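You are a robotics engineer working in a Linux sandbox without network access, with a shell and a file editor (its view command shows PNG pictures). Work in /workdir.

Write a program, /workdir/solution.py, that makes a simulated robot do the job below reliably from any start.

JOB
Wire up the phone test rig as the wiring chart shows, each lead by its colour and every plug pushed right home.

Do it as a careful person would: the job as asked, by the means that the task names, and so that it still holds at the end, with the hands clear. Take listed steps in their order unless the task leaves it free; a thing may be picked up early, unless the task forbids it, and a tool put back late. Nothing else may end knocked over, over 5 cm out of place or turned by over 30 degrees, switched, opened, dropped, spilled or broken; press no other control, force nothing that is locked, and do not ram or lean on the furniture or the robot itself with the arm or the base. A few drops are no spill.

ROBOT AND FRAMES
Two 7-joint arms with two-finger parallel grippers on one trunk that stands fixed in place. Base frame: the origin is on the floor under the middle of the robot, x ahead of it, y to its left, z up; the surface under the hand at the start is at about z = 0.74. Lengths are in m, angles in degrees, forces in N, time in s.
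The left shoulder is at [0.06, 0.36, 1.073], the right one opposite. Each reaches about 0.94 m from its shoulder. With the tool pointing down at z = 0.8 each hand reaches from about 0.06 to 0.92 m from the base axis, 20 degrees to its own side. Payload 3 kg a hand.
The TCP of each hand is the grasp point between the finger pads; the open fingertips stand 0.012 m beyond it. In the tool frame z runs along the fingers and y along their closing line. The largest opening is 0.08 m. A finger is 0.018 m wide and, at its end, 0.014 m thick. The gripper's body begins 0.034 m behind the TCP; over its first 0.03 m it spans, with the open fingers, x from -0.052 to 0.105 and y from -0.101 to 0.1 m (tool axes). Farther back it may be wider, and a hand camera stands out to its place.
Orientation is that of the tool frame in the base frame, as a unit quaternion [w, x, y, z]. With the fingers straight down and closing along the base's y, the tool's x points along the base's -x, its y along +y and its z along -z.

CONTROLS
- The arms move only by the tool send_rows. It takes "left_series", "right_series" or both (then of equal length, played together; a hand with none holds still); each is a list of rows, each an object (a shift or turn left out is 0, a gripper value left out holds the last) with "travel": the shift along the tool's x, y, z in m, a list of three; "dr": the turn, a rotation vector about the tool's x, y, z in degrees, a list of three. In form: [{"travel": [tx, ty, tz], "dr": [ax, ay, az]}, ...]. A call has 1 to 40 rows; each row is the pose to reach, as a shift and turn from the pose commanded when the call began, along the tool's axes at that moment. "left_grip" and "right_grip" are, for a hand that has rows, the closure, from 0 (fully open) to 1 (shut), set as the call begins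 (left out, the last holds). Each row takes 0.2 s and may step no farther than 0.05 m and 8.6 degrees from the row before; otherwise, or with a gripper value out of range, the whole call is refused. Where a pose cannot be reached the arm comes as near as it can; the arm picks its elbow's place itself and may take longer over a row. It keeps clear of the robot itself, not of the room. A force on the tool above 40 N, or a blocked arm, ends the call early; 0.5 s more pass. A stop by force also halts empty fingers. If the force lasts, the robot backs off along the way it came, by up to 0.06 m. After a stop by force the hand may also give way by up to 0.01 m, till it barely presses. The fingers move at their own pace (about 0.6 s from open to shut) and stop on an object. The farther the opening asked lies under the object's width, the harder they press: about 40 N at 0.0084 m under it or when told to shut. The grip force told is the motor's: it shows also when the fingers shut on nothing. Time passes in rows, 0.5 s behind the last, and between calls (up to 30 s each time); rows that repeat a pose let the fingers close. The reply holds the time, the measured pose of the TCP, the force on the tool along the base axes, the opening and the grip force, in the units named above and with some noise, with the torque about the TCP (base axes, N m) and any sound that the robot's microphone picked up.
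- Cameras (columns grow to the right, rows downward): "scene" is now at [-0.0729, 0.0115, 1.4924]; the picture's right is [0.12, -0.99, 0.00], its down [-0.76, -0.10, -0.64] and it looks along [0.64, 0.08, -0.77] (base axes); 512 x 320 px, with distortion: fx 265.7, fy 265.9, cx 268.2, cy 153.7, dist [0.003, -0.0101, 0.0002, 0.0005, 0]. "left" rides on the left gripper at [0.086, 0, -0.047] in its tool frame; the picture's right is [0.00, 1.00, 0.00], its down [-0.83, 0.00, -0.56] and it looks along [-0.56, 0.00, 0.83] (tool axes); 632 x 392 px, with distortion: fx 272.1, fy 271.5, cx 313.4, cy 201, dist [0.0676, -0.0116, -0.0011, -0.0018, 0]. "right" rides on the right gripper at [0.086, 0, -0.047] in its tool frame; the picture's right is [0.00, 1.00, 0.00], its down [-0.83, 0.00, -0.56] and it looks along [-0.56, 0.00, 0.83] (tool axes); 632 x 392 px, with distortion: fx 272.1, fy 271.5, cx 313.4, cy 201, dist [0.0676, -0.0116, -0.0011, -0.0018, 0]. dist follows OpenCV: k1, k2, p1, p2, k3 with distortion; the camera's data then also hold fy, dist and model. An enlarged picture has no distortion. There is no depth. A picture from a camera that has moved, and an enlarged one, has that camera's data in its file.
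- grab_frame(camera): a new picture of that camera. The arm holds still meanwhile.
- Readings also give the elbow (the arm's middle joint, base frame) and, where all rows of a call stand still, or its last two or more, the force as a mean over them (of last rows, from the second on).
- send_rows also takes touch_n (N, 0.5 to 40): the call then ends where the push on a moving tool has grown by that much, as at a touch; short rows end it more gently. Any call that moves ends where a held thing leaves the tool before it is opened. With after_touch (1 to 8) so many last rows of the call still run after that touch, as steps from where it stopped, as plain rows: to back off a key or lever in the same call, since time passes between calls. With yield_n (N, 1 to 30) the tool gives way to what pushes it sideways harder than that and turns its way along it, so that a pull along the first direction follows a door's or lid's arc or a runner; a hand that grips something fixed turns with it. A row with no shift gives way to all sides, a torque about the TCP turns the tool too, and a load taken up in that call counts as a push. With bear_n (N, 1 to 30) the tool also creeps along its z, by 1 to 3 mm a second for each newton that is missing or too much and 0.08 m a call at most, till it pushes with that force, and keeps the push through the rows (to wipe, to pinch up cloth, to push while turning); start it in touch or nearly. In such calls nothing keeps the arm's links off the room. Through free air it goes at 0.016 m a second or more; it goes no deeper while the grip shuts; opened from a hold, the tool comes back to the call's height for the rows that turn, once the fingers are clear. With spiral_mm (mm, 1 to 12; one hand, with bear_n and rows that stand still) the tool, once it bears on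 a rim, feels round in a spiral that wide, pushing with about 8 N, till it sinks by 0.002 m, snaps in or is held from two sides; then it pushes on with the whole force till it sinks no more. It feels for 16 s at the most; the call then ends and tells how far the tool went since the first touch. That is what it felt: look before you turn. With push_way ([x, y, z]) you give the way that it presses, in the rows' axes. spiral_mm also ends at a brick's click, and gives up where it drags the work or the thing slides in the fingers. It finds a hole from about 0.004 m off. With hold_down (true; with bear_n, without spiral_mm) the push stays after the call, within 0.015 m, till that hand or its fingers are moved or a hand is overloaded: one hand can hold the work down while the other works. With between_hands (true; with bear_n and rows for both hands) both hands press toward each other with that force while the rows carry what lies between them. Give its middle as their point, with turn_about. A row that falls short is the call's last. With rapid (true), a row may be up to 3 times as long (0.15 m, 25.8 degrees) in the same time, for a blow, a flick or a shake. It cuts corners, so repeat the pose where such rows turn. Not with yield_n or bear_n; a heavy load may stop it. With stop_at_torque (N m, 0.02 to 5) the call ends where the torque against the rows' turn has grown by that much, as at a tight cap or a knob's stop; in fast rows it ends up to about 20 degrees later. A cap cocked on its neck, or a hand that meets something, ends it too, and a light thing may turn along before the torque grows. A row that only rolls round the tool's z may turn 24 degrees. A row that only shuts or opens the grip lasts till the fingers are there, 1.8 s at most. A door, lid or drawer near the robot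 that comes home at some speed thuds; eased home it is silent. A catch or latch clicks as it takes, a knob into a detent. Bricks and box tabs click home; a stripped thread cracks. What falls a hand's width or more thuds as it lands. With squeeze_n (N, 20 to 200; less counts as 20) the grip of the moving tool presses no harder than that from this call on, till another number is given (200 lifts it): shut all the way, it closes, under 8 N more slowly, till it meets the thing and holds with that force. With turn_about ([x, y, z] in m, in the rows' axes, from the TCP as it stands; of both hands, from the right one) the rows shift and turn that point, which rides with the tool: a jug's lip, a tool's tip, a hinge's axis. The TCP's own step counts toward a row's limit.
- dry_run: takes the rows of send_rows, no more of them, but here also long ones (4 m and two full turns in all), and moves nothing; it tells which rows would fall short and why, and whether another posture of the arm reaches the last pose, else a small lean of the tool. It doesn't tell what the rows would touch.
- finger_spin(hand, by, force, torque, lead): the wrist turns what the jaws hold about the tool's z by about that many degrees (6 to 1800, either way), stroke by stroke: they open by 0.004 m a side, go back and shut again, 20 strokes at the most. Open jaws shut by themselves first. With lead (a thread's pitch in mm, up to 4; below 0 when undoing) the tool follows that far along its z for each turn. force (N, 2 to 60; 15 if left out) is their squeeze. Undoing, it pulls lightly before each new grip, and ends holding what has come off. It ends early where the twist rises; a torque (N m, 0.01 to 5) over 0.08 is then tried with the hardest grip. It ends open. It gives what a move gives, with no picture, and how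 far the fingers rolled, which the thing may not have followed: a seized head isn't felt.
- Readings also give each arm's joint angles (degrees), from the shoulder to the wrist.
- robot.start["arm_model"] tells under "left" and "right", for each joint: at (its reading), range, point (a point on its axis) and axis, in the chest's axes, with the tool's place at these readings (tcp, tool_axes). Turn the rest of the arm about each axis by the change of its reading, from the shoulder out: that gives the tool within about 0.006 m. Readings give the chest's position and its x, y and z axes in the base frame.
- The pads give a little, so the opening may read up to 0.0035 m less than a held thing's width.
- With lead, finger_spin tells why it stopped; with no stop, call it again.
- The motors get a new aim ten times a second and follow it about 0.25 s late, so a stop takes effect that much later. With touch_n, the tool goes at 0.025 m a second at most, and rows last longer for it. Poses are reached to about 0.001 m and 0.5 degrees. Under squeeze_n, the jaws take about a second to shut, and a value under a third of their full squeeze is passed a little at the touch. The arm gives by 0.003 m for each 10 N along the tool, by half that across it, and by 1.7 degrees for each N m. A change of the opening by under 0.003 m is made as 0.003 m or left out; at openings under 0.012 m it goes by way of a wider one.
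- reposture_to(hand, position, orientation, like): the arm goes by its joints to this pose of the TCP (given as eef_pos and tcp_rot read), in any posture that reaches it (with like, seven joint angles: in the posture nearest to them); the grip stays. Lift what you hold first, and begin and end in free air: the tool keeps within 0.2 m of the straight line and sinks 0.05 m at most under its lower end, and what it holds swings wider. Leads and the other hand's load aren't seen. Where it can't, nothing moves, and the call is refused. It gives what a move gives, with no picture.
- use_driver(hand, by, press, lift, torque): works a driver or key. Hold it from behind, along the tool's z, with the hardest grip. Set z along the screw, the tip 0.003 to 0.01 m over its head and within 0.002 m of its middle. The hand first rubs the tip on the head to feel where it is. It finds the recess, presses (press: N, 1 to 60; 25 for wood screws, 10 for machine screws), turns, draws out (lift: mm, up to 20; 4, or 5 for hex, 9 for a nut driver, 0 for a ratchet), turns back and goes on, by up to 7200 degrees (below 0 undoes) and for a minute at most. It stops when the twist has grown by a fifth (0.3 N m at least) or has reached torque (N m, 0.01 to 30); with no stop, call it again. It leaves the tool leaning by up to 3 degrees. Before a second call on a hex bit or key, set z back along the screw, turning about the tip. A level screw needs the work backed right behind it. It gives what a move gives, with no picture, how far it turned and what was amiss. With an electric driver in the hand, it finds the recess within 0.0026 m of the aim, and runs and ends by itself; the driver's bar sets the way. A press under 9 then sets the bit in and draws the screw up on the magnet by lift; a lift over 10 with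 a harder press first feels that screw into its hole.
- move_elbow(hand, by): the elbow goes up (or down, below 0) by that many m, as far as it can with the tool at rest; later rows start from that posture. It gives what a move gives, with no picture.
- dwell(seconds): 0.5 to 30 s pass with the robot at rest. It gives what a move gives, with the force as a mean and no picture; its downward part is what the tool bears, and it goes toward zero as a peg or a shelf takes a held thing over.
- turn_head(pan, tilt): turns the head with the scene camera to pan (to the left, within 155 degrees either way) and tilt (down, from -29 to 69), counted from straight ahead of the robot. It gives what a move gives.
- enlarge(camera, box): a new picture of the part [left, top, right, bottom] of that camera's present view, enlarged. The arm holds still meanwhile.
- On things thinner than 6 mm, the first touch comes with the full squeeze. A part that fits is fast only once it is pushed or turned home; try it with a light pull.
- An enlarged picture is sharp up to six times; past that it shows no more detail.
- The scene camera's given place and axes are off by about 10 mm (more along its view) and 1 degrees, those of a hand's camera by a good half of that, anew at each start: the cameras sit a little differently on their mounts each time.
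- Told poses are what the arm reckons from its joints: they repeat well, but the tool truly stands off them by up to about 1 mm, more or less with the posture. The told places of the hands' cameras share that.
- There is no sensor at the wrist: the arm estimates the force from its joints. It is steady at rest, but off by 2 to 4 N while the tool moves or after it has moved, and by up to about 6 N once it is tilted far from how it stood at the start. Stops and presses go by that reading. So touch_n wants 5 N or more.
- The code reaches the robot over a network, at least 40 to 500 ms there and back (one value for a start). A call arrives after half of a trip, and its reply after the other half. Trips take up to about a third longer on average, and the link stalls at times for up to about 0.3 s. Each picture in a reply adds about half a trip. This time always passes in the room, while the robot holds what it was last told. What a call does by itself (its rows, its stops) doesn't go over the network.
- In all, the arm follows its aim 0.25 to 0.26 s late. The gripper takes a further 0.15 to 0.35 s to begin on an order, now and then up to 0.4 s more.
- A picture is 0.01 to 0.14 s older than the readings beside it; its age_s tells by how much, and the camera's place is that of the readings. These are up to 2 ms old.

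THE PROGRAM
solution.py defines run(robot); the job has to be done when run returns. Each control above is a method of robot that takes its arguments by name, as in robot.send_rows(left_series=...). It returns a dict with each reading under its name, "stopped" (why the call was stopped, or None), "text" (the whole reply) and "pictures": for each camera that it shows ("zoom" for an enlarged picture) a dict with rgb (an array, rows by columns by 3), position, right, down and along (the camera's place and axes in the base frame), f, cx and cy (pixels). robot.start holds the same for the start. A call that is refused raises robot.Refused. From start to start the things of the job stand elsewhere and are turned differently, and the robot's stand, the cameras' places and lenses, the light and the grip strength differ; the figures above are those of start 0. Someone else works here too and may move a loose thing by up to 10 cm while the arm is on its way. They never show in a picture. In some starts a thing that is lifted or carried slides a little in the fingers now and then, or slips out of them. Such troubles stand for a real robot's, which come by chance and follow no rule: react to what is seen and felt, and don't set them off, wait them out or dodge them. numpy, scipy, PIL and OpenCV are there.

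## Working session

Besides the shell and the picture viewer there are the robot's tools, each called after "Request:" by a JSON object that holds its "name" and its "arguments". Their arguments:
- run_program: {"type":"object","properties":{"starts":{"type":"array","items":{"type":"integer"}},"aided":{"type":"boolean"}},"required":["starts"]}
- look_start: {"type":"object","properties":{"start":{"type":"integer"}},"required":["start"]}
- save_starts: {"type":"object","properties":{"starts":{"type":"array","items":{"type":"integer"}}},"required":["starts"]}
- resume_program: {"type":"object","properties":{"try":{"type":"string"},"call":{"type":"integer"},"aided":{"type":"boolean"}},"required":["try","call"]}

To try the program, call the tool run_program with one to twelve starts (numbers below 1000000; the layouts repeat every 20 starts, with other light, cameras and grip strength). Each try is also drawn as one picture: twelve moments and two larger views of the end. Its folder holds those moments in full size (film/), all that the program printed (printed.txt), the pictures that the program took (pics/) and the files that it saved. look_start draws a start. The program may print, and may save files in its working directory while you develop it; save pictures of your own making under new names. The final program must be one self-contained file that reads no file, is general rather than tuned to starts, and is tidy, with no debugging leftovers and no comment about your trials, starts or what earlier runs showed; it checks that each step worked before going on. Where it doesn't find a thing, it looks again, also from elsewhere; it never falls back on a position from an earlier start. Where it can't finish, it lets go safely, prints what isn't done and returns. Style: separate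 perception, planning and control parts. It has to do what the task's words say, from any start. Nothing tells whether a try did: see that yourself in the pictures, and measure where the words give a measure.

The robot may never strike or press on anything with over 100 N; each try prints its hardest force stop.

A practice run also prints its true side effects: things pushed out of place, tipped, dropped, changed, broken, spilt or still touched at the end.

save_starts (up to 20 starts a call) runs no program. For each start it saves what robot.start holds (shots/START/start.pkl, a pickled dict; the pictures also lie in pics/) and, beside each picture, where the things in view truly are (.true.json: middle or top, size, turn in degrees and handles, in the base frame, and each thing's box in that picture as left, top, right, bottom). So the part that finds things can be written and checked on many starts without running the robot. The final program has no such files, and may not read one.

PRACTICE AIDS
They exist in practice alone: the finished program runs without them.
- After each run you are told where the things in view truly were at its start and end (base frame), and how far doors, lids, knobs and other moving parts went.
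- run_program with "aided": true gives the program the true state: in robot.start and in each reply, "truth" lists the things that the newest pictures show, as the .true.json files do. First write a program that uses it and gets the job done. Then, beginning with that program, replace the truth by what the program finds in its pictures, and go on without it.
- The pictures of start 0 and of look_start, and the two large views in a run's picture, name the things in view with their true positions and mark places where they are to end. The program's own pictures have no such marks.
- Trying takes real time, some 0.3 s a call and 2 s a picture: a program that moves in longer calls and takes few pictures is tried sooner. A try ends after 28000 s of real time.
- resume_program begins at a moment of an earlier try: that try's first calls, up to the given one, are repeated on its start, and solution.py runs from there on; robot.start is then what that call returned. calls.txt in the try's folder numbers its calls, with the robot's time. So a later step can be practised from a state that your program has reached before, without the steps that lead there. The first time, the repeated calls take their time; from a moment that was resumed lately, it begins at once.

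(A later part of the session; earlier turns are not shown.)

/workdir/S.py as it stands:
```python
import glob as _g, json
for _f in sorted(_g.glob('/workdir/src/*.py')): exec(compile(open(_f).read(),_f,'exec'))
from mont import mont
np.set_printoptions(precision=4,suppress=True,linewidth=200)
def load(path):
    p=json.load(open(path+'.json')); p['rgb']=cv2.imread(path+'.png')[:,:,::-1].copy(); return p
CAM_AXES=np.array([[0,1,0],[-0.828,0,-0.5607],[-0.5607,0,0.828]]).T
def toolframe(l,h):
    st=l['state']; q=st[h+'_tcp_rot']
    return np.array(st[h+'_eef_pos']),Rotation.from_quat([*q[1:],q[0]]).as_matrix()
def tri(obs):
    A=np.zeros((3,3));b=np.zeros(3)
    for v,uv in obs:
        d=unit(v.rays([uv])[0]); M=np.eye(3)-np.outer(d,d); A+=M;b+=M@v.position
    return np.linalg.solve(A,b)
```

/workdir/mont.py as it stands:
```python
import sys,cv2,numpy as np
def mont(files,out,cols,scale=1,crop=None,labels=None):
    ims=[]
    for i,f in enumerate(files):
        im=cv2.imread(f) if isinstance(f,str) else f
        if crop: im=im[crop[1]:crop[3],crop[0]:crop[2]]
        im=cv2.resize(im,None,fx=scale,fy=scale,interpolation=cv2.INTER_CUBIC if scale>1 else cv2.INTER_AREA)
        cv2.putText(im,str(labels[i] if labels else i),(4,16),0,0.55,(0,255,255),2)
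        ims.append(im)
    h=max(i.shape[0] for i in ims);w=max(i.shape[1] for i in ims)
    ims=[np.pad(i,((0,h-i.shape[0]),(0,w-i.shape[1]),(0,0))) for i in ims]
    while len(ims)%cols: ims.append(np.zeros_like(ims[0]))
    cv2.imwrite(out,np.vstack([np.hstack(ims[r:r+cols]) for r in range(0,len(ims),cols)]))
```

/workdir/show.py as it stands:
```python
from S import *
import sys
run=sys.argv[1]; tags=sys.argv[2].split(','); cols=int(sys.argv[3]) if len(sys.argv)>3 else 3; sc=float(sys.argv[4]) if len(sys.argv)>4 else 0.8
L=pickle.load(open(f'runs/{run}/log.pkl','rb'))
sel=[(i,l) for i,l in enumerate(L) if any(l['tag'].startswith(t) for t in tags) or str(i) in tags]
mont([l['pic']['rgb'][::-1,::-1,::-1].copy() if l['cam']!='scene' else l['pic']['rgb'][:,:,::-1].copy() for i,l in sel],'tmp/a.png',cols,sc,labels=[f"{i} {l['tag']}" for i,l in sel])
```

Request:
{"name": "run_program", "arguments": {"starts": [1], "aided": true}}

```text
start 1: the program crashed; ended at 408 s after 279 calls; force stops 0; side effects: none; picture: runs/007_start1/film.png
truly, at the start (base frame, m): blue lead middle [0.532, 0.383, 0.742]; blue phone plug middle [0.637, 0.42, 0.744], turned -85.0 degrees; blue usb plug middle [0.641, 0.364, 0.744], turned -85.0 degrees; red lead middle [0.532, 0.165, 0.742]; red banana plug middle [0.643, 0.138, 0.745], turned -118.0 degrees; red banana plug middle [0.617, 0.088, 0.745], turned -118.0 degrees; black lead middle [0.505, 0.28, 0.742]; black banana plug middle [0.616, 0.252, 0.745], turned -119.0 degrees; black banana plug middle [0.59, 0.203, 0.745], turned -119.0 degrees; white lead middle [0.54, -0.012, 0.742]; white usb plug middle [0.64, 0.037, 0.744], turned -79.0 degrees; white phone plug middle [0.65, -0.018, 0.744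], turned -79.0 degrees; yellow lead middle [0.489, -0.142, 0.743]; yellow usb plug middle [0.594, -0.173, 0.745], turned -120.0 degrees; yellow power plug middle [0.571, -0.222, 0.745], turned -121.0 degrees; green lead middle [0.545, -0.115, 0.743]
truly, at the end (base frame, m): blue lead middle [0.579, 0.332, 0.749]; blue phone plug middle [0.691, 0.361, 0.775], turned -90.0 degrees; blue usb plug middle [0.68, 0.283, 0.744], turned -98.0 degrees; red lead middle [0.567, 0.135, 0.742]; red banana plug middle [0.675, 0.128, 0.746], turned -115.0 degrees; red banana plug middle [0.668, 0.07, 0.746], turned -113.0 degrees; black lead middle [0.548, 0.147, 0.743]; black banana plug middle [0.621, 0.257, 0.746], turned -58.0 degrees; black banana plug middle [0.676, 0.089, 0.748], turned -96.0 degrees; white lead middle [0.54, -0.012, 0.742]; white usb plug middle [0.64, 0.037, 0.744], turned -79.0 degrees; white phone plug middle [0.65, -0.018, 0.744], turned -79.0 degrees; yellow lead middle [0.554, -0.202, 0.753]; yellow usb plug middle [0.619, -0.154, 0.745], turned -100.0 degrees; yellow power plug middle [0.69, -0.221, 0.777], turned -90.0 degrees; green lead middle [0.547, -0.12, 0.743]
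Traceback (most recent call last):
  File "solution.py", line 342, in run
    dev_tol(b,h,dev_find(b,h,[0.65,-0.07,0.745],'green audio plug'),S[9],offs)
                ~~~~~~~~^^^^^^^^^^^^^^^^^^^^^^^^^^^^^^^^^^^^^^^^^^^
  File "solution.py", line 303, in dev_find
    return min(ts,key=lambda t:np.linalg.norm(np.array(t['centre'])-X))
ValueError: min() iterable argument is empty
```

```bash
cd /workdir; grep -E '^(RES|IN|TRUTH)' runs/007_start1/out.txt | cut -c1-170; python3 show.py 007_start1 held,before,in,after 6 0.5
```

```text
RES usb 1 0 depth [ 2.4 -0.4  0.5] [-10.4, -0.7, 6.6] []
RES usb -1 0 depth [2.3 0.7 0.7] [-13.8, -1.6, 5.1] []
RES usb 0 1 depth [3.  0.3 0. ] [-8.2, -1.1, 2.4] []
RES usb 0 -1 depth [2.8 0.3 0.5] [-9.3, -0.7, 5.3] []
RES usb 2 0 depth [-0.1  0.2  0.1] [-18.8, -1.0, 8.0] []
RES usb -2 0 depth [-0.1  0.3 -0.2] [-17.8, 0.5, 8.2] []
RES usb 0 2 depth [ 2.5  0.2 -0.8] [-9.8, -1.0, 3.1] []
RES usb 0 -2 depth [-0.1  0.5  0.3] [-17.8, -1.3, 6.4] []
RES usb 3 0 depth [0.2 0.2 0. ] [-17.5, -1.1, 6.3] []
RES usb -3 0 depth [ 0.1  0.2 -0.1] [-17.2, 1.7, 7.1] []
RES usb 0 3 depth [ 3.   0.1 -0.3] [-12.2, -1.0, 4.5] []
RES usb 0 -3 depth [ 0.3  0.3 -0.1] [-18.8, -0.1, 5.6] []
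IN usb -6 [-8.4  0.4  0.2] [-13.1, 0.8, 4.1] [-0.3, -0.26, 0.03] [] 
IN usb -4 [-8.3  0.4  0.3] [-18.6, 1.0, 5.6] [-0.31, -0.23, 0.0] [] 
IN usb -2 [-8.3  0.4  0.4] [-23.9, 0.7, 7.1] [-0.3, -0.19, 0.04] [] 
IN usb 0 [-8.2  0.4  0.4] [-30.1, 2.1, 8.6] [-0.3, -0.15, -0.02] [] 
TRUTH [0.7035 0.2804 0.7753] []
RES phone 1 0 depth [ 2.7 -0.5  0.2] [-11.0, -1.4, 5.8] []
RES phone -1 0 depth [2.6 0.8 0.2] [-11.8, 1.3, 6.0] []
RES phone 0 1 depth [ 3.3  0.3 -0.1] [-10.8, -1.5, 4.4] []
RES phone 0 -1 depth [3.2 0.2 0.2] [-11.0, -0.3, 5.9] []
RES phone 2 0 depth [0.4 0.1 0.2] [-20.1, -1.2, 6.4] []
RES phone -2 0 depth [ 0.5  0.6 -0.1] [-19.5, -0.3, 6.7] []
RES phone 0 2 depth [0.5 0.4 0.3] [-20.4, -1.0, 7.1] []
RES phone 0 -2 depth [3.4 0.3 0.3] [-10.8, 1.4, 5.6] []
RES phone 3 0 depth [ 0.5  0.  -0.4] [-19.8, -1.3, 6.5] []
RES phone -3 0 depth [ 0.6 -0.1 -0.3] [-19.8, -0.3, 5.9] []
RES phone 0 3 depth [ 0.3  0.3 -0.1] [-21.3, 0.1, 7.6] []
RES phone 0 -3 depth [3.3 0.1 0.6] [-14.0, 0.4, 7.8] []
IN phone -4 [-6.5  0.2 -0.7] [-13.7, -0.2, 3.6] [-0.07, -0.33, 0.11] [] 
IN phone -2 [-6.4  0.2 -0.6] [-18.6, -0.6, 3.3] [-0.05, -0.26, 0.11] [] 
IN phone 0 [-6.4  0.2 -0.7] [-24.0, -1.1, 4.8] [-0.06, -0.24, 0.13] [] 
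IN phone 2 [-5.7  0.2 -2. ] [-27.0, -2.2, 5.0] [-0.11, -0.1, 0.28] [] 
IN phone 4 [ 0.7  0.1 -1.6] [-16.1, -1.0, 2.8] [-0.18, -0.22, 0.19] ['heard: snap'] ['stopped', 'text', 'time', 'head pan, tilt', 'heard', 'truth', 'pictures']
IN phone 6 [ 0.8  0.1 -1.6] [-21.9, -1.0, 4.0] [-0.18, -0.2, 0.18] [] 
TRUTH [0.7034 0.361  0.7752] [{'name': 'blue phone plug', 'centre': [0.691, 0.361, 0.775], 'size': [0.013, 0.008, 0.042], 'yaw': -90.0, 'tilt': 94, 'foot_top_z': [0.769, 
RES banana 1 0 depth [ 0.7  0.2 -2.4] [-20.5, 0.8, 3.1] []
RES banana -1 0 depth [ 5.  -1.  -1.1] [-7.9, -1.9, 1.6] []
RES banana 0 1 depth [ 1.5 -0.  -2.3] [-16.7, 2.0, 4.3] []
RES banana 0 -1 depth [ 2.4 -0.2 -1.9] [-14.6, 1.5, 3.1] []
RES banana 2 0 depth [ 3.2 -0.3 -0.9] [-12.7, 0.1, 2.1] []
RES banana -2 0 depth [ 4.5 -0.7 -0.5] [-10.0, -1.4, 0.8] []
RES banana 0 2 depth [ 4.9 -0.3 -0.8] [-10.5, -1.4, 2.6] []
RES banana 0 -2 depth [ 5.1  0.2 -0.3] [-7.8, -0.2, 3.2] []
RES banana 3 0 depth [ 5.3  0.2 -0.4] [-8.1, -0.6, 3.9] []
RES banana -3 0 depth [ 5.4  0.4 -0.3] [-9.4, -0.6, 4.5] []
RES banana 0 3 depth [ 5.4 -0.1  0. ] [-8.1, 0.6, 5.2] []
RES banana 0 -3 depth [ 5.4  0.1 -0.2] [-7.1, -0.3, 3.4] []
IN banana -12 [-9.7  0.4  0. ] [-5.4, -1.9, 3.0] [-0.15, -0.33, 0.24] [] 
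IN banana -10 [-9.6  0.4  0.1] [-10.4, -1.4, 4.0] [-0.15, -0.33, 0.24] [] 
IN banana -8 [-9.6  0.3  0.1] [-17.1, 0.9, 5.2] [-0.14, -0.35, 0.32] [] 
IN banana -6 [-9.2  0.3 -0.5] [-21.8, 1.1, 3.8] [-0.04, -0.34, 0.39] [] 
IN banana -4 [-8.3  0.1 -1.7] [-22.5, 0.5, 2.4] [0.06, -0.22, 0.25] [] 
IN banana -2 [-7.   0.2 -3. ] [-24.2, 0.3, 1.5] [0.01, -0.21, 0.3] [] 
IN banana 0 [-5.4  0.1 -4.1] [-24.9, 0.3, -0.6] [0.03, -0.34, 0.2] [] 
IN banana 2 [-3.4 -0.1 -4.4] [-24.8, -0.8, -1.5] [0.05, -0.02, 0.3] [] 
IN banana 4 [-1.5 -0.7 -4.5] [-24.4, -1.1, -1.3] [0.06, -0.11, 0.36] [] 
IN banana 6 [ 0.8 -0.6 -4.3] [-24.5, -1.8, -0.5] [0.08, -0.33, 0.18] [] 
TRUTH [0.7042 0.0853 0.7754] []
RES power 1 0 depth [ 2.9 -1.1 -0.4] [-6.6, -1.6, 3.0] []
RES power -1 0 depth [ 3.   0.7 -0. ] [-5.2, 0.9, 2.6] []
RES power 0 1 depth [ 2.7 -0.1 -0.8] [-5.3, -1.0, 2.7] []
RES power 0 -1 depth [ 3.  -0.1 -0.2] [-6.2, -0.2, 2.4] []
RES power 2 0 depth [ 2.9 -2.  -0.9] [-6.3, -2.4, 2.2] []
RES power -2 0 depth [ 3.3  1.5 -0.6] [-5.3, 1.4, 2.2] []
RES power 0 2 depth [ 2.9 -0.5 -0.7] [-5.6, 0.0, 1.2] []
RES power 0 -2 depth [ 0.3  0.6 -0.4] [-14.1, -0.1, 4.3] []
RES power 3 0 depth [ 0.4  0.8 -0.6] [-13.8, -0.1, 4.3] []
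RES power -3 0 depth [3.2 2.1 0.2] [-5.7, 2.1, 4.3] []
RES power 0 3 depth [ 3.1 -0.4 -0.9] [-5.7, -0.1, 2.2] []
RES power 0 -3 depth [ 0.5  0.2 -0.7] [-15.2, -0.2, 3.9] []
IN power -6 [-6.4  0.   0.3] [-1.2, -0.8, 3.3] [0.04, 0.39, -0.15] [] 
IN power -4 [-5.4 -0.2  0.1] [-5.8, -0.8, 2.6] [0.07, 0.35, -0.15] [] 
IN power -2 [-4.4 -0.2  0.3] [-9.3, -1.6, 3.4] [0.12, 0.36, -0.1] [] 
IN power 0 [-4.1 -0.2  0.2] [-13.8, -2.6, 3.5] [0.18, 0.33, -0.02] [] 
IN power 2 [-3.4 -0.2  0.2] [-21.0, -1.2, 3.1] [-0.03, 0.16, -0.11] [] 
IN power 4 [-1.3 -0.4  1.1] [-22.6, -1.8, 6.3] [-0.01, 0.13, -0.32] [] 
IN power 6 [-0.4 -0.2  1.6] [-24.7, -3.4, 5.8] [0.08, -0.47, -0.16] ['heard: snap'] ['stopped', 'text', 'time', 'head pan, tilt', 'heard', 'truth', 'pictures']
TRUTH [ 0.7045 -0.2207  0.7764] [{'name': 'yellow power plug', 'centre': [0.69, -0.221, 0.777], 'size': [0.011, 0.011, 0.046], 'yaw': -90.0, 'tilt': 86, 'foot_top_z': [0.
```

View /workdir/tmp/a.png

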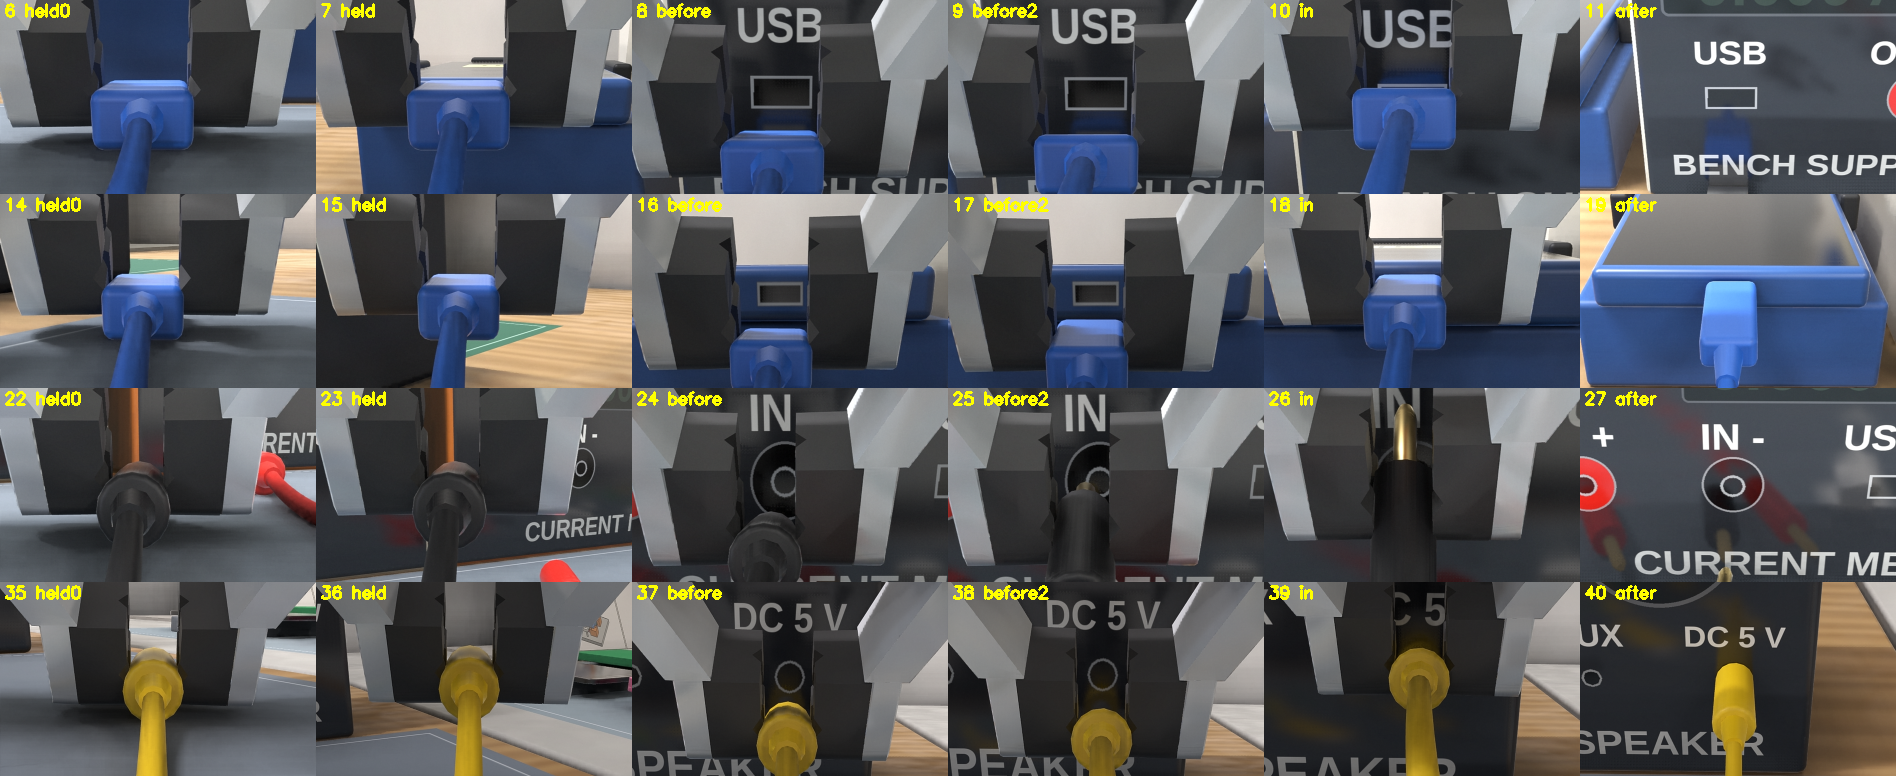

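```bash
cd /workdir; cat > t7.py <<'E'
from S import *
L=pickle.load(open('runs/007_start1/log.pkl','rb'))
for i in (20,21): print(L[i]['tag'],[t for t in L[i]['truth'] if 'black b' in t['name']])
for i in (22,23,24,25): print(L[i]['tag'],[(t['centre'],t['yaw'],t['tilt']) for t in L[i]['truth'] if 'black b' in t['name']], L[i]['state']['left_eef_pos'],L[i]['state']['left_finger_gap'])
for i in (6,7,8,9,14,15,16,17,35,36,37,38): print(i,L[i]['tag'],[(t['name'],t['centre'],t['yaw'],t['tilt']) for t in L[i]['truth'] if 'plug' in t['name'] and np.linalg.norm(np.array(t['centre'])-L[i]['state'][L[i]['cam']+'_eef_pos'])<0.03],L[i]['state'][L[i]['cam']+'_eef_pos'],L[i]['state'][L[i]['cam']+'_finger_gap'])
ims=[np.clip((L[i]['pic']['rgb'][::-1,::-1,::-1]/255.)**0.7*300,0,255).astype(np.uint8)[:,130:520] for i in (22,24,35,37)]
mont(ims,'tmp/a.png',4,1.2)
E
python3 t7.py; grep -A12 -n '^above' runs/007_start1/out.txt | sed -n '29,38p' | cut -c1-150; ls -la --time-style=full-iso runs/007_start1/ runs/006_start1 | cut -c30-
```

```text
top [{'name': 'black banana plug', 'centre': [0.616, 0.252, 0.745], 'size': [0.011, 0.011, 0.054], 'yaw': -119.0, 'tilt': 90, 'foot_top_z': [0.74, 0.751]}, {'name': 'black banana plug', 'centre': [0.59, 0.203, 0.745], 'size': [0.011, 0.011, 0.054], 'yaw': -119.0, 'tilt': 90, 'foot_top_z': [0.74, 0.751]}]
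pre [{'name': 'black banana plug', 'centre': [0.616, 0.252, 0.745], 'size': [0.011, 0.011, 0.054], 'yaw': -119.0, 'tilt': 90, 'foot_top_z': [0.74, 0.751]}, {'name': 'black banana plug', 'centre': [0.59, 0.203, 0.745], 'size': [0.011, 0.011, 0.054], 'yaw': -119.0, 'tilt': 90, 'foot_top_z': [0.74, 0.751]}]
held0 [([0.616, 0.252, 0.745], -119.0, 90), ([0.591, 0.204, 0.745], -119.0, 90)] [0.5854, 0.2072, 0.7562] 0.0092
held [([0.617, 0.252, 0.746], -119.0, 90), ([0.59, 0.204, 0.78], -119.0, 90)] [0.5846, 0.2069, 0.7899] 0.0092
before [([0.621, 0.255, 0.746], -76.0, 90), ([0.665, 0.086, 0.766], -90.0, 90)] [0.6589, 0.0866, 0.7765] 0.0092
before2 [([0.621, 0.256, 0.746], -64.0, 90), ([0.662, 0.086, 0.766], -89.0, 110)] [0.66, 0.0867, 0.7766] 0.0092
6 held0 [('blue usb plug', [0.642, 0.364, 0.745], -85.0, 90)] [0.6351, 0.3633, 0.7554] 0.015
7 held [('blue usb plug', [0.642, 0.364, 0.78], -85.0, 90)] [0.6352, 0.3635, 0.7909] 0.015
8 before [('blue usb plug', [0.661, 0.28, 0.765], -90.0, 90)] [0.6543, 0.2802, 0.776] 0.015
9 before2 [('blue usb plug', [0.662, 0.28, 0.765], -90.0, 85)] [0.6558, 0.2805, 0.776] 0.015
14 held0 [('blue phone plug', [0.639, 0.417, 0.744], -59.0, 90)] [0.6345, 0.4153, 0.7561] 0.012
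15 held [('blue phone plug', [0.639, 0.417, 0.778], -59.0, 90)] [0.634, 0.4149, 0.7902] 0.012
16 before [('blue phone plug', [0.661, 0.361, 0.766], -90.0, 90)] [0.6556, 0.3614, 0.778] 0.012
17 before2 [('blue phone plug', [0.663, 0.361, 0.766], -90.0, 96)] [0.6567, 0.3613, 0.777] 0.012
35 held0 [('yellow power plug', [0.571, -0.222, 0.746], -121.0, 90)] [0.5659, -0.219, 0.7555] 0.0094
36 held [('yellow power plug', [0.57, -0.222, 0.781], -121.0, 90)] [0.5652, -0.219, 0.7905] 0.0094
37 before [('yellow power plug', [0.661, -0.22, 0.767], -90.0, 90)] [0.6552, -0.2208, 0.7761] 0.0094
38 before2 [('yellow power plug', [0.661, -0.221, 0.766], -90.0, 85)] [0.6561, -0.2206, 0.7763] 0.0097
156:above left [0.583  0.2069 0.8155] err [1.7 0.6 0.1] [-0.   0.   0.3] F [-1.6, -3.2, 3.1] gap 0.0252 0.1 None t 199.2 []
157-low left [0.583  0.2069 0.7595] err [ 2.2  0.5 -0.2] [-0.   0.   0.3] F [-1.2, -2.3, 2.7] gap 0.0252 0.1 None t 200.4 []
158-at left [0.583  0.2069 0.7555] err [1.1 0.3 0.6] [-0.   0.   0.3] F [-1.2, -3.2, 5.1] gap 0.0252 0.0 None t 201.5 []
159-shut left [0.583  0.2069 0.7555] err [2.4 0.3 0.7] [-0.   0.  -0.1] F [-1.4, -2.5, 3.6] gap 0.0092 43.0 None t 203.9 []
160-lift left [0.583  0.2069 0.7905] err [ 1.6  0.  -0.6] [ 0.1 -0.  -0. ] F [-2.0, -2.9, 3.3] gap 0.0092 42.9 None t 205.2 []
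161-before left [0.6571 0.0867 0.7761] err [ 1.8 -0.1  0.4] [ 0.2 -0.   0.2] F [-3.9, 0.9, 2.8] gap 0.0092 43.3 None t 207.2 []
162-x left [0.6691 0.0877 0.7861] err [1.5 0.3 0.2] [0.2 0.1 0.3] F [-2.5, -1.2, 2.5] gap 0.0092 43.4 None t 208.5 []
163-x left [0.6771 0.0877 0.7861] err [-4.3  0.2 -2.4] [0.4 0.9 0.3] F [-20.5, 0.8, 3.1] gap 0.0091 43.0 None t 210.6 []
164-RES banana 1 0 depth [ 0.7  0.2 -2.4] [-20.5, 0.8, 3.1] []
165-x left [0.6671 0.0877 0.7861] err [ 2.3 -0.1  0.6] [0.2 0.1 0.3] F [-3.1, 1.5, 2.7] gap 0.0091 42.5 None t 212.2 []


 4096 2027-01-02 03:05:20.234072134 +0000 .
 4096 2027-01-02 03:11:09.534084901 +0000 ..
  898 1970-01-01 00:00:00.000000000 +0000 calls.txt
 4096 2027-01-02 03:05:20.226072134 +0000 film
86426 1970-01-01 00:00:00.000000000 +0000 film.png
35500 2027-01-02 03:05:13.054071872 +0000 log.pkl
 4833 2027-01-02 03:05:10.882071792 +0000 out.txt
 4096 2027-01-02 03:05:13.038473860 +0000 pics
    0 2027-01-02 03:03:19.737616253 +0000 printed.txt
16386 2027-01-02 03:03:19.427048932 +0000 solution.py



 4096 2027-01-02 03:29:04.030124173 +0000 .
 4096 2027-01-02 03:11:09.534084901 +0000 ..
 5860 1970-01-01 00:00:00.000000000 +0000 calls.txt
 4096 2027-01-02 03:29:03.830124165 +0000 film
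86447 1970-01-01 00:00:00.000000000 +0000 film.png
50893 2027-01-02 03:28:49.246123632 +0000 log.pkl
34014 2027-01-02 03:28:48.198123594 +0000 out.txt
 4096 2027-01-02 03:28:49.204580080 +0000 pics
  599 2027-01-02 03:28:49.250123632 +0000 printed.txt
17776 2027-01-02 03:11:09.539543511 +0000 solution.py
```

View /workdir/tmp/a.png

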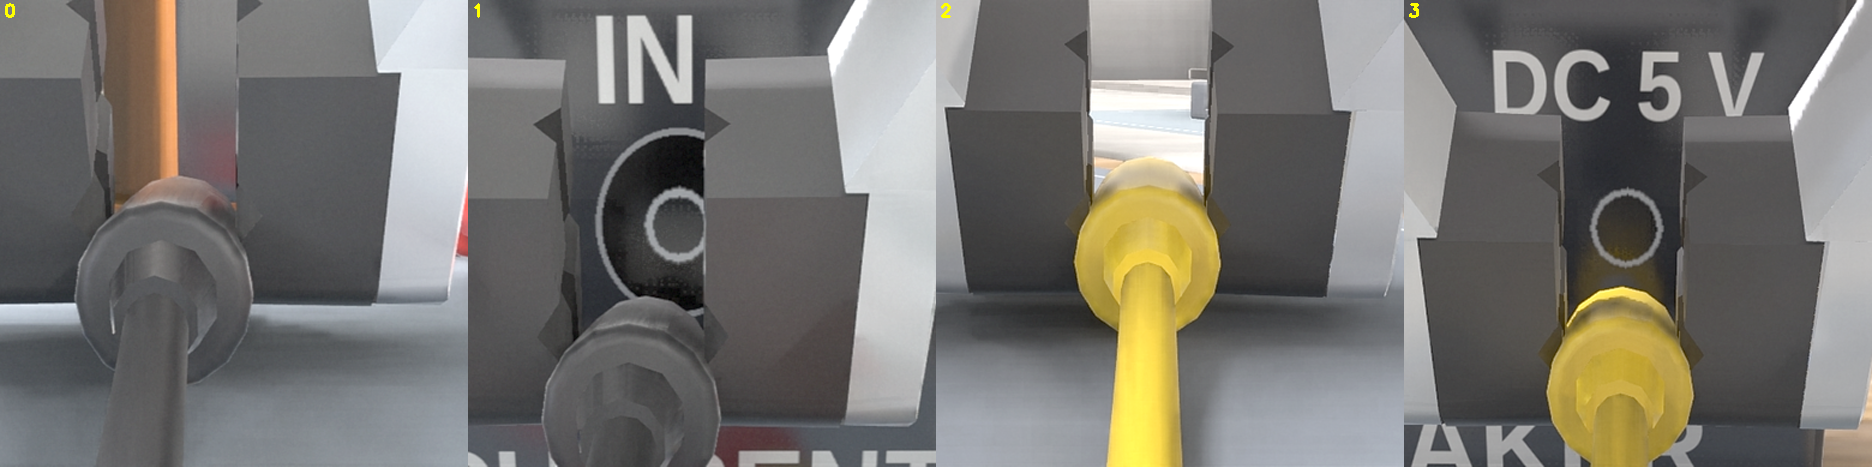

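```bash
cd /workdir && ls && cat src/00_head.py src/10_geometry.py src/20_rig.py
```

```text
S.py
an.py
dev.py
devlib.py
exp1.py
exp2.py
exp3.py
exp4.py
exp5.py
mk.sh
mont.py
pics
runs
shots
show.py
sock.py
solution.py
src
start0
t1.py
t2.py
t3.py
t4.py
t5.py
t6.py
t7.py
tmp
import pickle, time
from collections import namedtuple
import cv2
import numpy as np
from scipy import ndimage
from scipy.optimize import least_squares
from scipy.spatial.transform import Rotation
DBG={}
def DEBUG(**k): DBG.update(k)
TABLE_Z=0.74; METER_HEIGHT=0.078; SOCKET_HEIGHT=0.0355
Socket=namedtuple("Socket","name kind offset")
SOCKETS=[Socket(*s) for s in (("blue phone","phone",0.2975),("supply USB","usb",0.2175),("supply OUT+","banana",0.166),("supply OUT-","banana",0.124),
 ("meter IN+","banana",0.0603),("meter IN-","banana",0.0223),("meter USB A","usb",-0.020),("meter USB B","usb",-0.060),
 ("red phone","phone",-0.1488),("red phone jack","audio",-0.1756),("speaker AUX","audio",-0.2405),("speaker DC","power",-0.2825))]
SOCKET_OUTLINES={'phone':[(0.0053,0.0023)],'usb':[(0.0072,0.00335)],'banana':[(0.0029,),(0.008,)],'audio':[(0.0025,)],'power':[(0.0035,)]}

# ======================================================================
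# Geometry
# ======================================================================

TOOL_DOWN = np.diag([-1.0, 1.0, -1.0])
EX, EY, EZ = np.eye(3)


def attitude(yaw=0.0, lean=0.0, roll=0.0):
    """Tool frame with the fingers down, leaning ahead by `lean` towards the heading `yaw`."""
    return Rotation.from_euler("ZYX", [yaw, -lean, roll], degrees=True).as_matrix() @ TOOL_DOWN


def heading(yaw):
    return np.array([np.cos(np.radians(yaw)), np.sin(np.radians(yaw)), 0.0])


def turn(vector):
    return Rotation.from_rotvec(vector).as_matrix()


def unit(v):
    return v / (np.linalg.norm(v, axis=-1, keepdims=True) + 1e-12)


def wrap(angle):
    return (angle + 180.0) % 360.0 - 180.0


class View:
    """A picture with its camera, corrected by `mount` (shift and turn in the camera's axes)."""

    def __init__(self, picture, mount=None):
        self.picture = picture
        self.rgb = picture["rgb"]
        self.size = np.array(self.rgb.shape[1::-1])
        self.axes = np.array([picture["right"], picture["down"], picture["along"]], float).T
        self.position = np.array(picture["position"], float)
        if mount is not None:
            self.position = self.position + self.axes @ mount[:3]
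            self.axes = self.axes @ turn(mount[3:])
        self.focal = np.array([picture["f"], picture.get("fy", picture["f"])], float)
        self.centre = np.array([picture["cx"], picture["cy"]], float)
        self.dist = np.array(picture.get("dist", np.zeros(5)), float)

    def project(self, points):
        local = (np.asarray(points) - self.position) @ self.axes
        depth = np.maximum(local[..., 2], 1e-3)
        x, y = local[..., 0] / depth, local[..., 1] / depth
        if self.dist.any():
            k1, k2, p1, p2, k3 = self.dist
            r2 = np.minimum(x * x + y * y, 3.0)
            radial = 1 + r2 * (k1 + r2 * (k2 + r2 * k3))
            x, y = (x * radial + 2 * p1 * x * y + p2 * (r2 + 2 * x * x),
                    y * radial + p1 * (r2 + 2 * y * y) + 2 * p2 * x * y)
        return np.stack([x, y], -1) * self.focal + self.centre

    def shows(self, points, margin=0):
        pixels = self.project(points)
        return ((pixels >= margin) & (pixels <= self.size - 1 - margin)).all(-1)

    def rays(self, pixels):
        matrix = np.array([[self.focal[0], 0, self.centre[0]], [0, self.focal[1], self.centre[1]], [0, 0, 1]])
        flat = cv2.undistortPoints(np.array(pixels, float).reshape(-1, 1, 2), matrix, self.dist).reshape(-1, 2)
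        return np.c_[flat, np.ones(len(flat))] @ self.axes.T

    def on_plane(self, pixels, axis, value):
        rays = self.rays(pixels)
        return self.position + rays * ((value - self.position[axis]) / rays[:, axis:axis + 1])

    def sample(self, points, image=None):
        """The picture's colours at a two-dimensional grid of points in the room."""
        pixels = self.project(points).astype(np.float32)
        return cv2.remap(self.rgb if image is None else image, pixels[..., 0], pixels[..., 1],
                         cv2.INTER_CUBIC, borderMode=cv2.BORDER_REPLICATE)

    def box_round(self, point, zoom):
        half = self.size / zoom / 2
        middle = np.clip(self.project(point), half, self.size - half)
        return [int(round(v)) for v in (*(middle - half), *(middle + half))]


def grid(origin, down, right, rows, columns):
    """Points of a plane, `origin` in the middle, for View.sample."""
    i, j = np.mgrid[-rows:rows + 1, -columns:columns + 1]
    return origin + i[..., None] * down + j[..., None] * right

# ======================================================================
# Perception: the rig and its sockets
# ======================================================================

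def find_meter(view):
    """Rough middle of the meter's socket row from its orange lid, or None."""
    step = 0.002
    points = grid(np.array([0.70, 0.0, TABLE_Z + METER_HEIGHT]), -step * EX, -step * EY, 150, 300)
    hsv = cv2.cvtColor(view.sample(points), cv2.COLOR_RGB2HSV)
    orange = (hsv[..., 0] > 6) & (hsv[..., 0] < 19) & (hsv[..., 1] > 170) & (hsv[..., 2] > 80)
    mask = (orange & view.shows(points)).astype(np.uint8)
    for operation in (cv2.MORPH_CLOSE, cv2.MORPH_OPEN):
        mask = cv2.morphologyEx(mask, operation, np.ones((7, 7)))
    count, labels, stats, _ = cv2.connectedComponentsWithStats(mask)
    for k in sorted(range(1, count), key=lambda k: -stats[k, 4]):
        if 0.14 < stats[k, 2] * step < 0.21 and 0.06 < stats[k, 3] * step < 0.13:
            lid = points[labels == k]
            middle = (lid.min(0) + lid.max(0)) / 2
            return np.array([middle[0] - 0.045, middle[1], TABLE_Z + SOCKET_HEIGHT])
    return None


def line_strength(rgb, step):
    """Stands out where a thin, light grey line is drawn on a dark or coloured face."""
    grey = np.log(rgb.min(2).astype(np.float32) + 25)
    return cv2.GaussianBlur(grey, (0, 0), 0.0002 / step) - cv2.GaussianBlur(grey, (0, 0), 0.0009 / step)


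def socket_template(kind, step, blur):
    shapes = SOCKET_OUTLINES[kind]
    rows, columns = (int((shapes[-1][k] + 0.0015) / step) for k in (-1, 0))
    z, y = np.mgrid[-rows:rows + 1, -columns:columns + 1] * step
    drawn = np.zeros(z.shape, np.float32)
    for shape in shapes:
        off = np.hypot(y, z) - shape[0] if len(shape) == 1 else np.maximum(abs(y) - shape[0], abs(z) - shape[1])
        drawn += np.exp(-0.5 * (off / blur) ** 2)
    return drawn - cv2.GaussianBlur(drawn, (0, 0), 0.0009 / step, borderType=cv2.BORDER_CONSTANT)


def best_match(scores):
    """Row and column of the highest score, from the middle and to part of a pixel, and that score."""
    i, j = np.unravel_index(np.argmax(scores), scores.shape)
    if not (0 < i < scores.shape[0] - 1 and 0 < j < scores.shape[1] - 1):
        return 0.0, 0.0, 0.0

    def vertex(a, b, c):
        return 0.5 * (a - c) / (a - 2 * b + c - 1e-9)

    return (i + vertex(*scores[i - 1:i + 2, j]) - scores.shape[0] // 2,
            j + vertex(*scores[i, j - 1:j + 2]) - scores.shape[1] // 2, float(scores[i, j]))


def socket_scores(view, place, kind, reach, step, blur):
    """How well the socket's outline matches at each shift within `reach` of `place`."""
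    template = socket_template(kind, step, blur)
    extra = int(reach / step)
    points = grid(place, -step * EZ, -step * EY, template.shape[0] // 2 + extra, template.shape[1] // 2 + extra)
    lines = line_strength(view.sample(points), step) * view.shows(points)
    scores = cv2.matchTemplate(lines.astype(np.float32) + 1e-4 * np.cos(np.arange(lines.shape[1], dtype=np.float32)),
                               template, cv2.TM_CCOEFF_NORMED)
    return np.nan_to_num(scores)


def find_socket(view, place, kind, reach=0.0025):
    """Where the socket shows on the face through `place`, or None."""
    step = 0.00015
    i, j, score = best_match(socket_scores(view, place, kind, reach, step, 0.0004))
    found = place - step * (i * EZ + j * EY)
    wide, high = SOCKET_OUTLINES[kind][-1][0], SOCKET_OUTLINES[kind][-1][-1]
    corners = grid(found, (high + 0.001) * EZ, (wide + 0.001) * EY, 1, 1)
    return found if score > 0.55 and view.shows(corners).all() else None


def find_socket_row(view, middle, reach):
    """Where the middle of the meter's socket row seems to be in this view, or None."""
    step, best, found = 0.0004, 2.0, None
    for dx in np.arange(-reach, reach, 0.003):
        total = 0.0
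        for socket in SOCKETS:
            place = middle + [dx, socket.offset, 0]
            if view.shows(place, -30):
                scores = socket_scores(view, place, socket.kind, reach, step, 0.0006)
                total = total + cv2.GaussianBlur(cv2.dilate(np.maximum(scores, 0), np.ones((5, 5))), (0, 0), 1.0)
        if np.ndim(total):
            i, j, score = best_match(total)
            if score > best:
                best, found = score, middle + [dx, -j * step, -i * step]
    return found


def adjust_bundle(pictures, sightings, places):
    """Camera mount and socket places that agree best with the sightings (picture, socket, pixel)."""
    which, socket, pixels = (np.array(column) for column in zip(*sightings))

    def unpack(v):
        moved = places + v[6:9] + np.cross(v[9:12], places - places.mean(0)) + v[12:].reshape(-1, 3)
        return v[:6], moved

    def misfit(v):
        mount, moved = unpack(v)
        seen = np.array([View(p, mount).project(moved) for p in pictures])[which, socket]
        return np.r_[(seen - pixels).ravel() / 0.3, v[:3] / 0.008, v[3:6] / 0.015, v[9:12] / 0.01, v[12:] / 0.0004]

    start = least_squares(misfit, np.zeros(12 + places.size), x_scale=0.001, max_nfev=10).x
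    fit = least_squares(misfit, start, loss="cauchy", f_scale=2.0, x_scale=0.001, max_nfev=20)
    errors = np.linalg.norm(fit.fun[:pixels.size].reshape(-1, 2), axis=1) * 0.3
    return (*unpack(fit.x), errors)


def calibrate(pictures, middle):
    """From one hand's pictures of the sockets: its camera's mount and the sockets' places, or None."""
    offsets = np.array([[0, socket.offset, 0] for socket in SOCKETS])
    guesses, reach = [], 0.05
    for picture in pictures:
        row = find_socket_row(View(picture), middle, reach)
        guesses.append(None if row is None else row + offsets)
        if row is not None:
            middle, reach = row, 0.024
    mount, places = None, middle + offsets
    for _ in range(2):
        sightings = []
        for n, (picture, guess) in enumerate(zip(pictures, guesses)):
            view = View(picture, mount)
            for k, socket in enumerate(SOCKETS):
                if guess is not None and view.shows(guess[k]):
                    found = find_socket(view, guess[k], socket.kind)
                    if found is not None:
                        sightings.append((n, k, view.project(found)))
        if len({s[0] for s in sightings}) < 4:
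            return None
        mount, places, errors = adjust_bundle(pictures, sightings, places.mean(0) + offsets - offsets.mean(0))
        guesses = [places] * len(pictures)
    DEBUG(errors=errors)
    return (mount, places) if (errors < 1.0).sum() >= 16 and np.median(errors) < 0.6 else None
```

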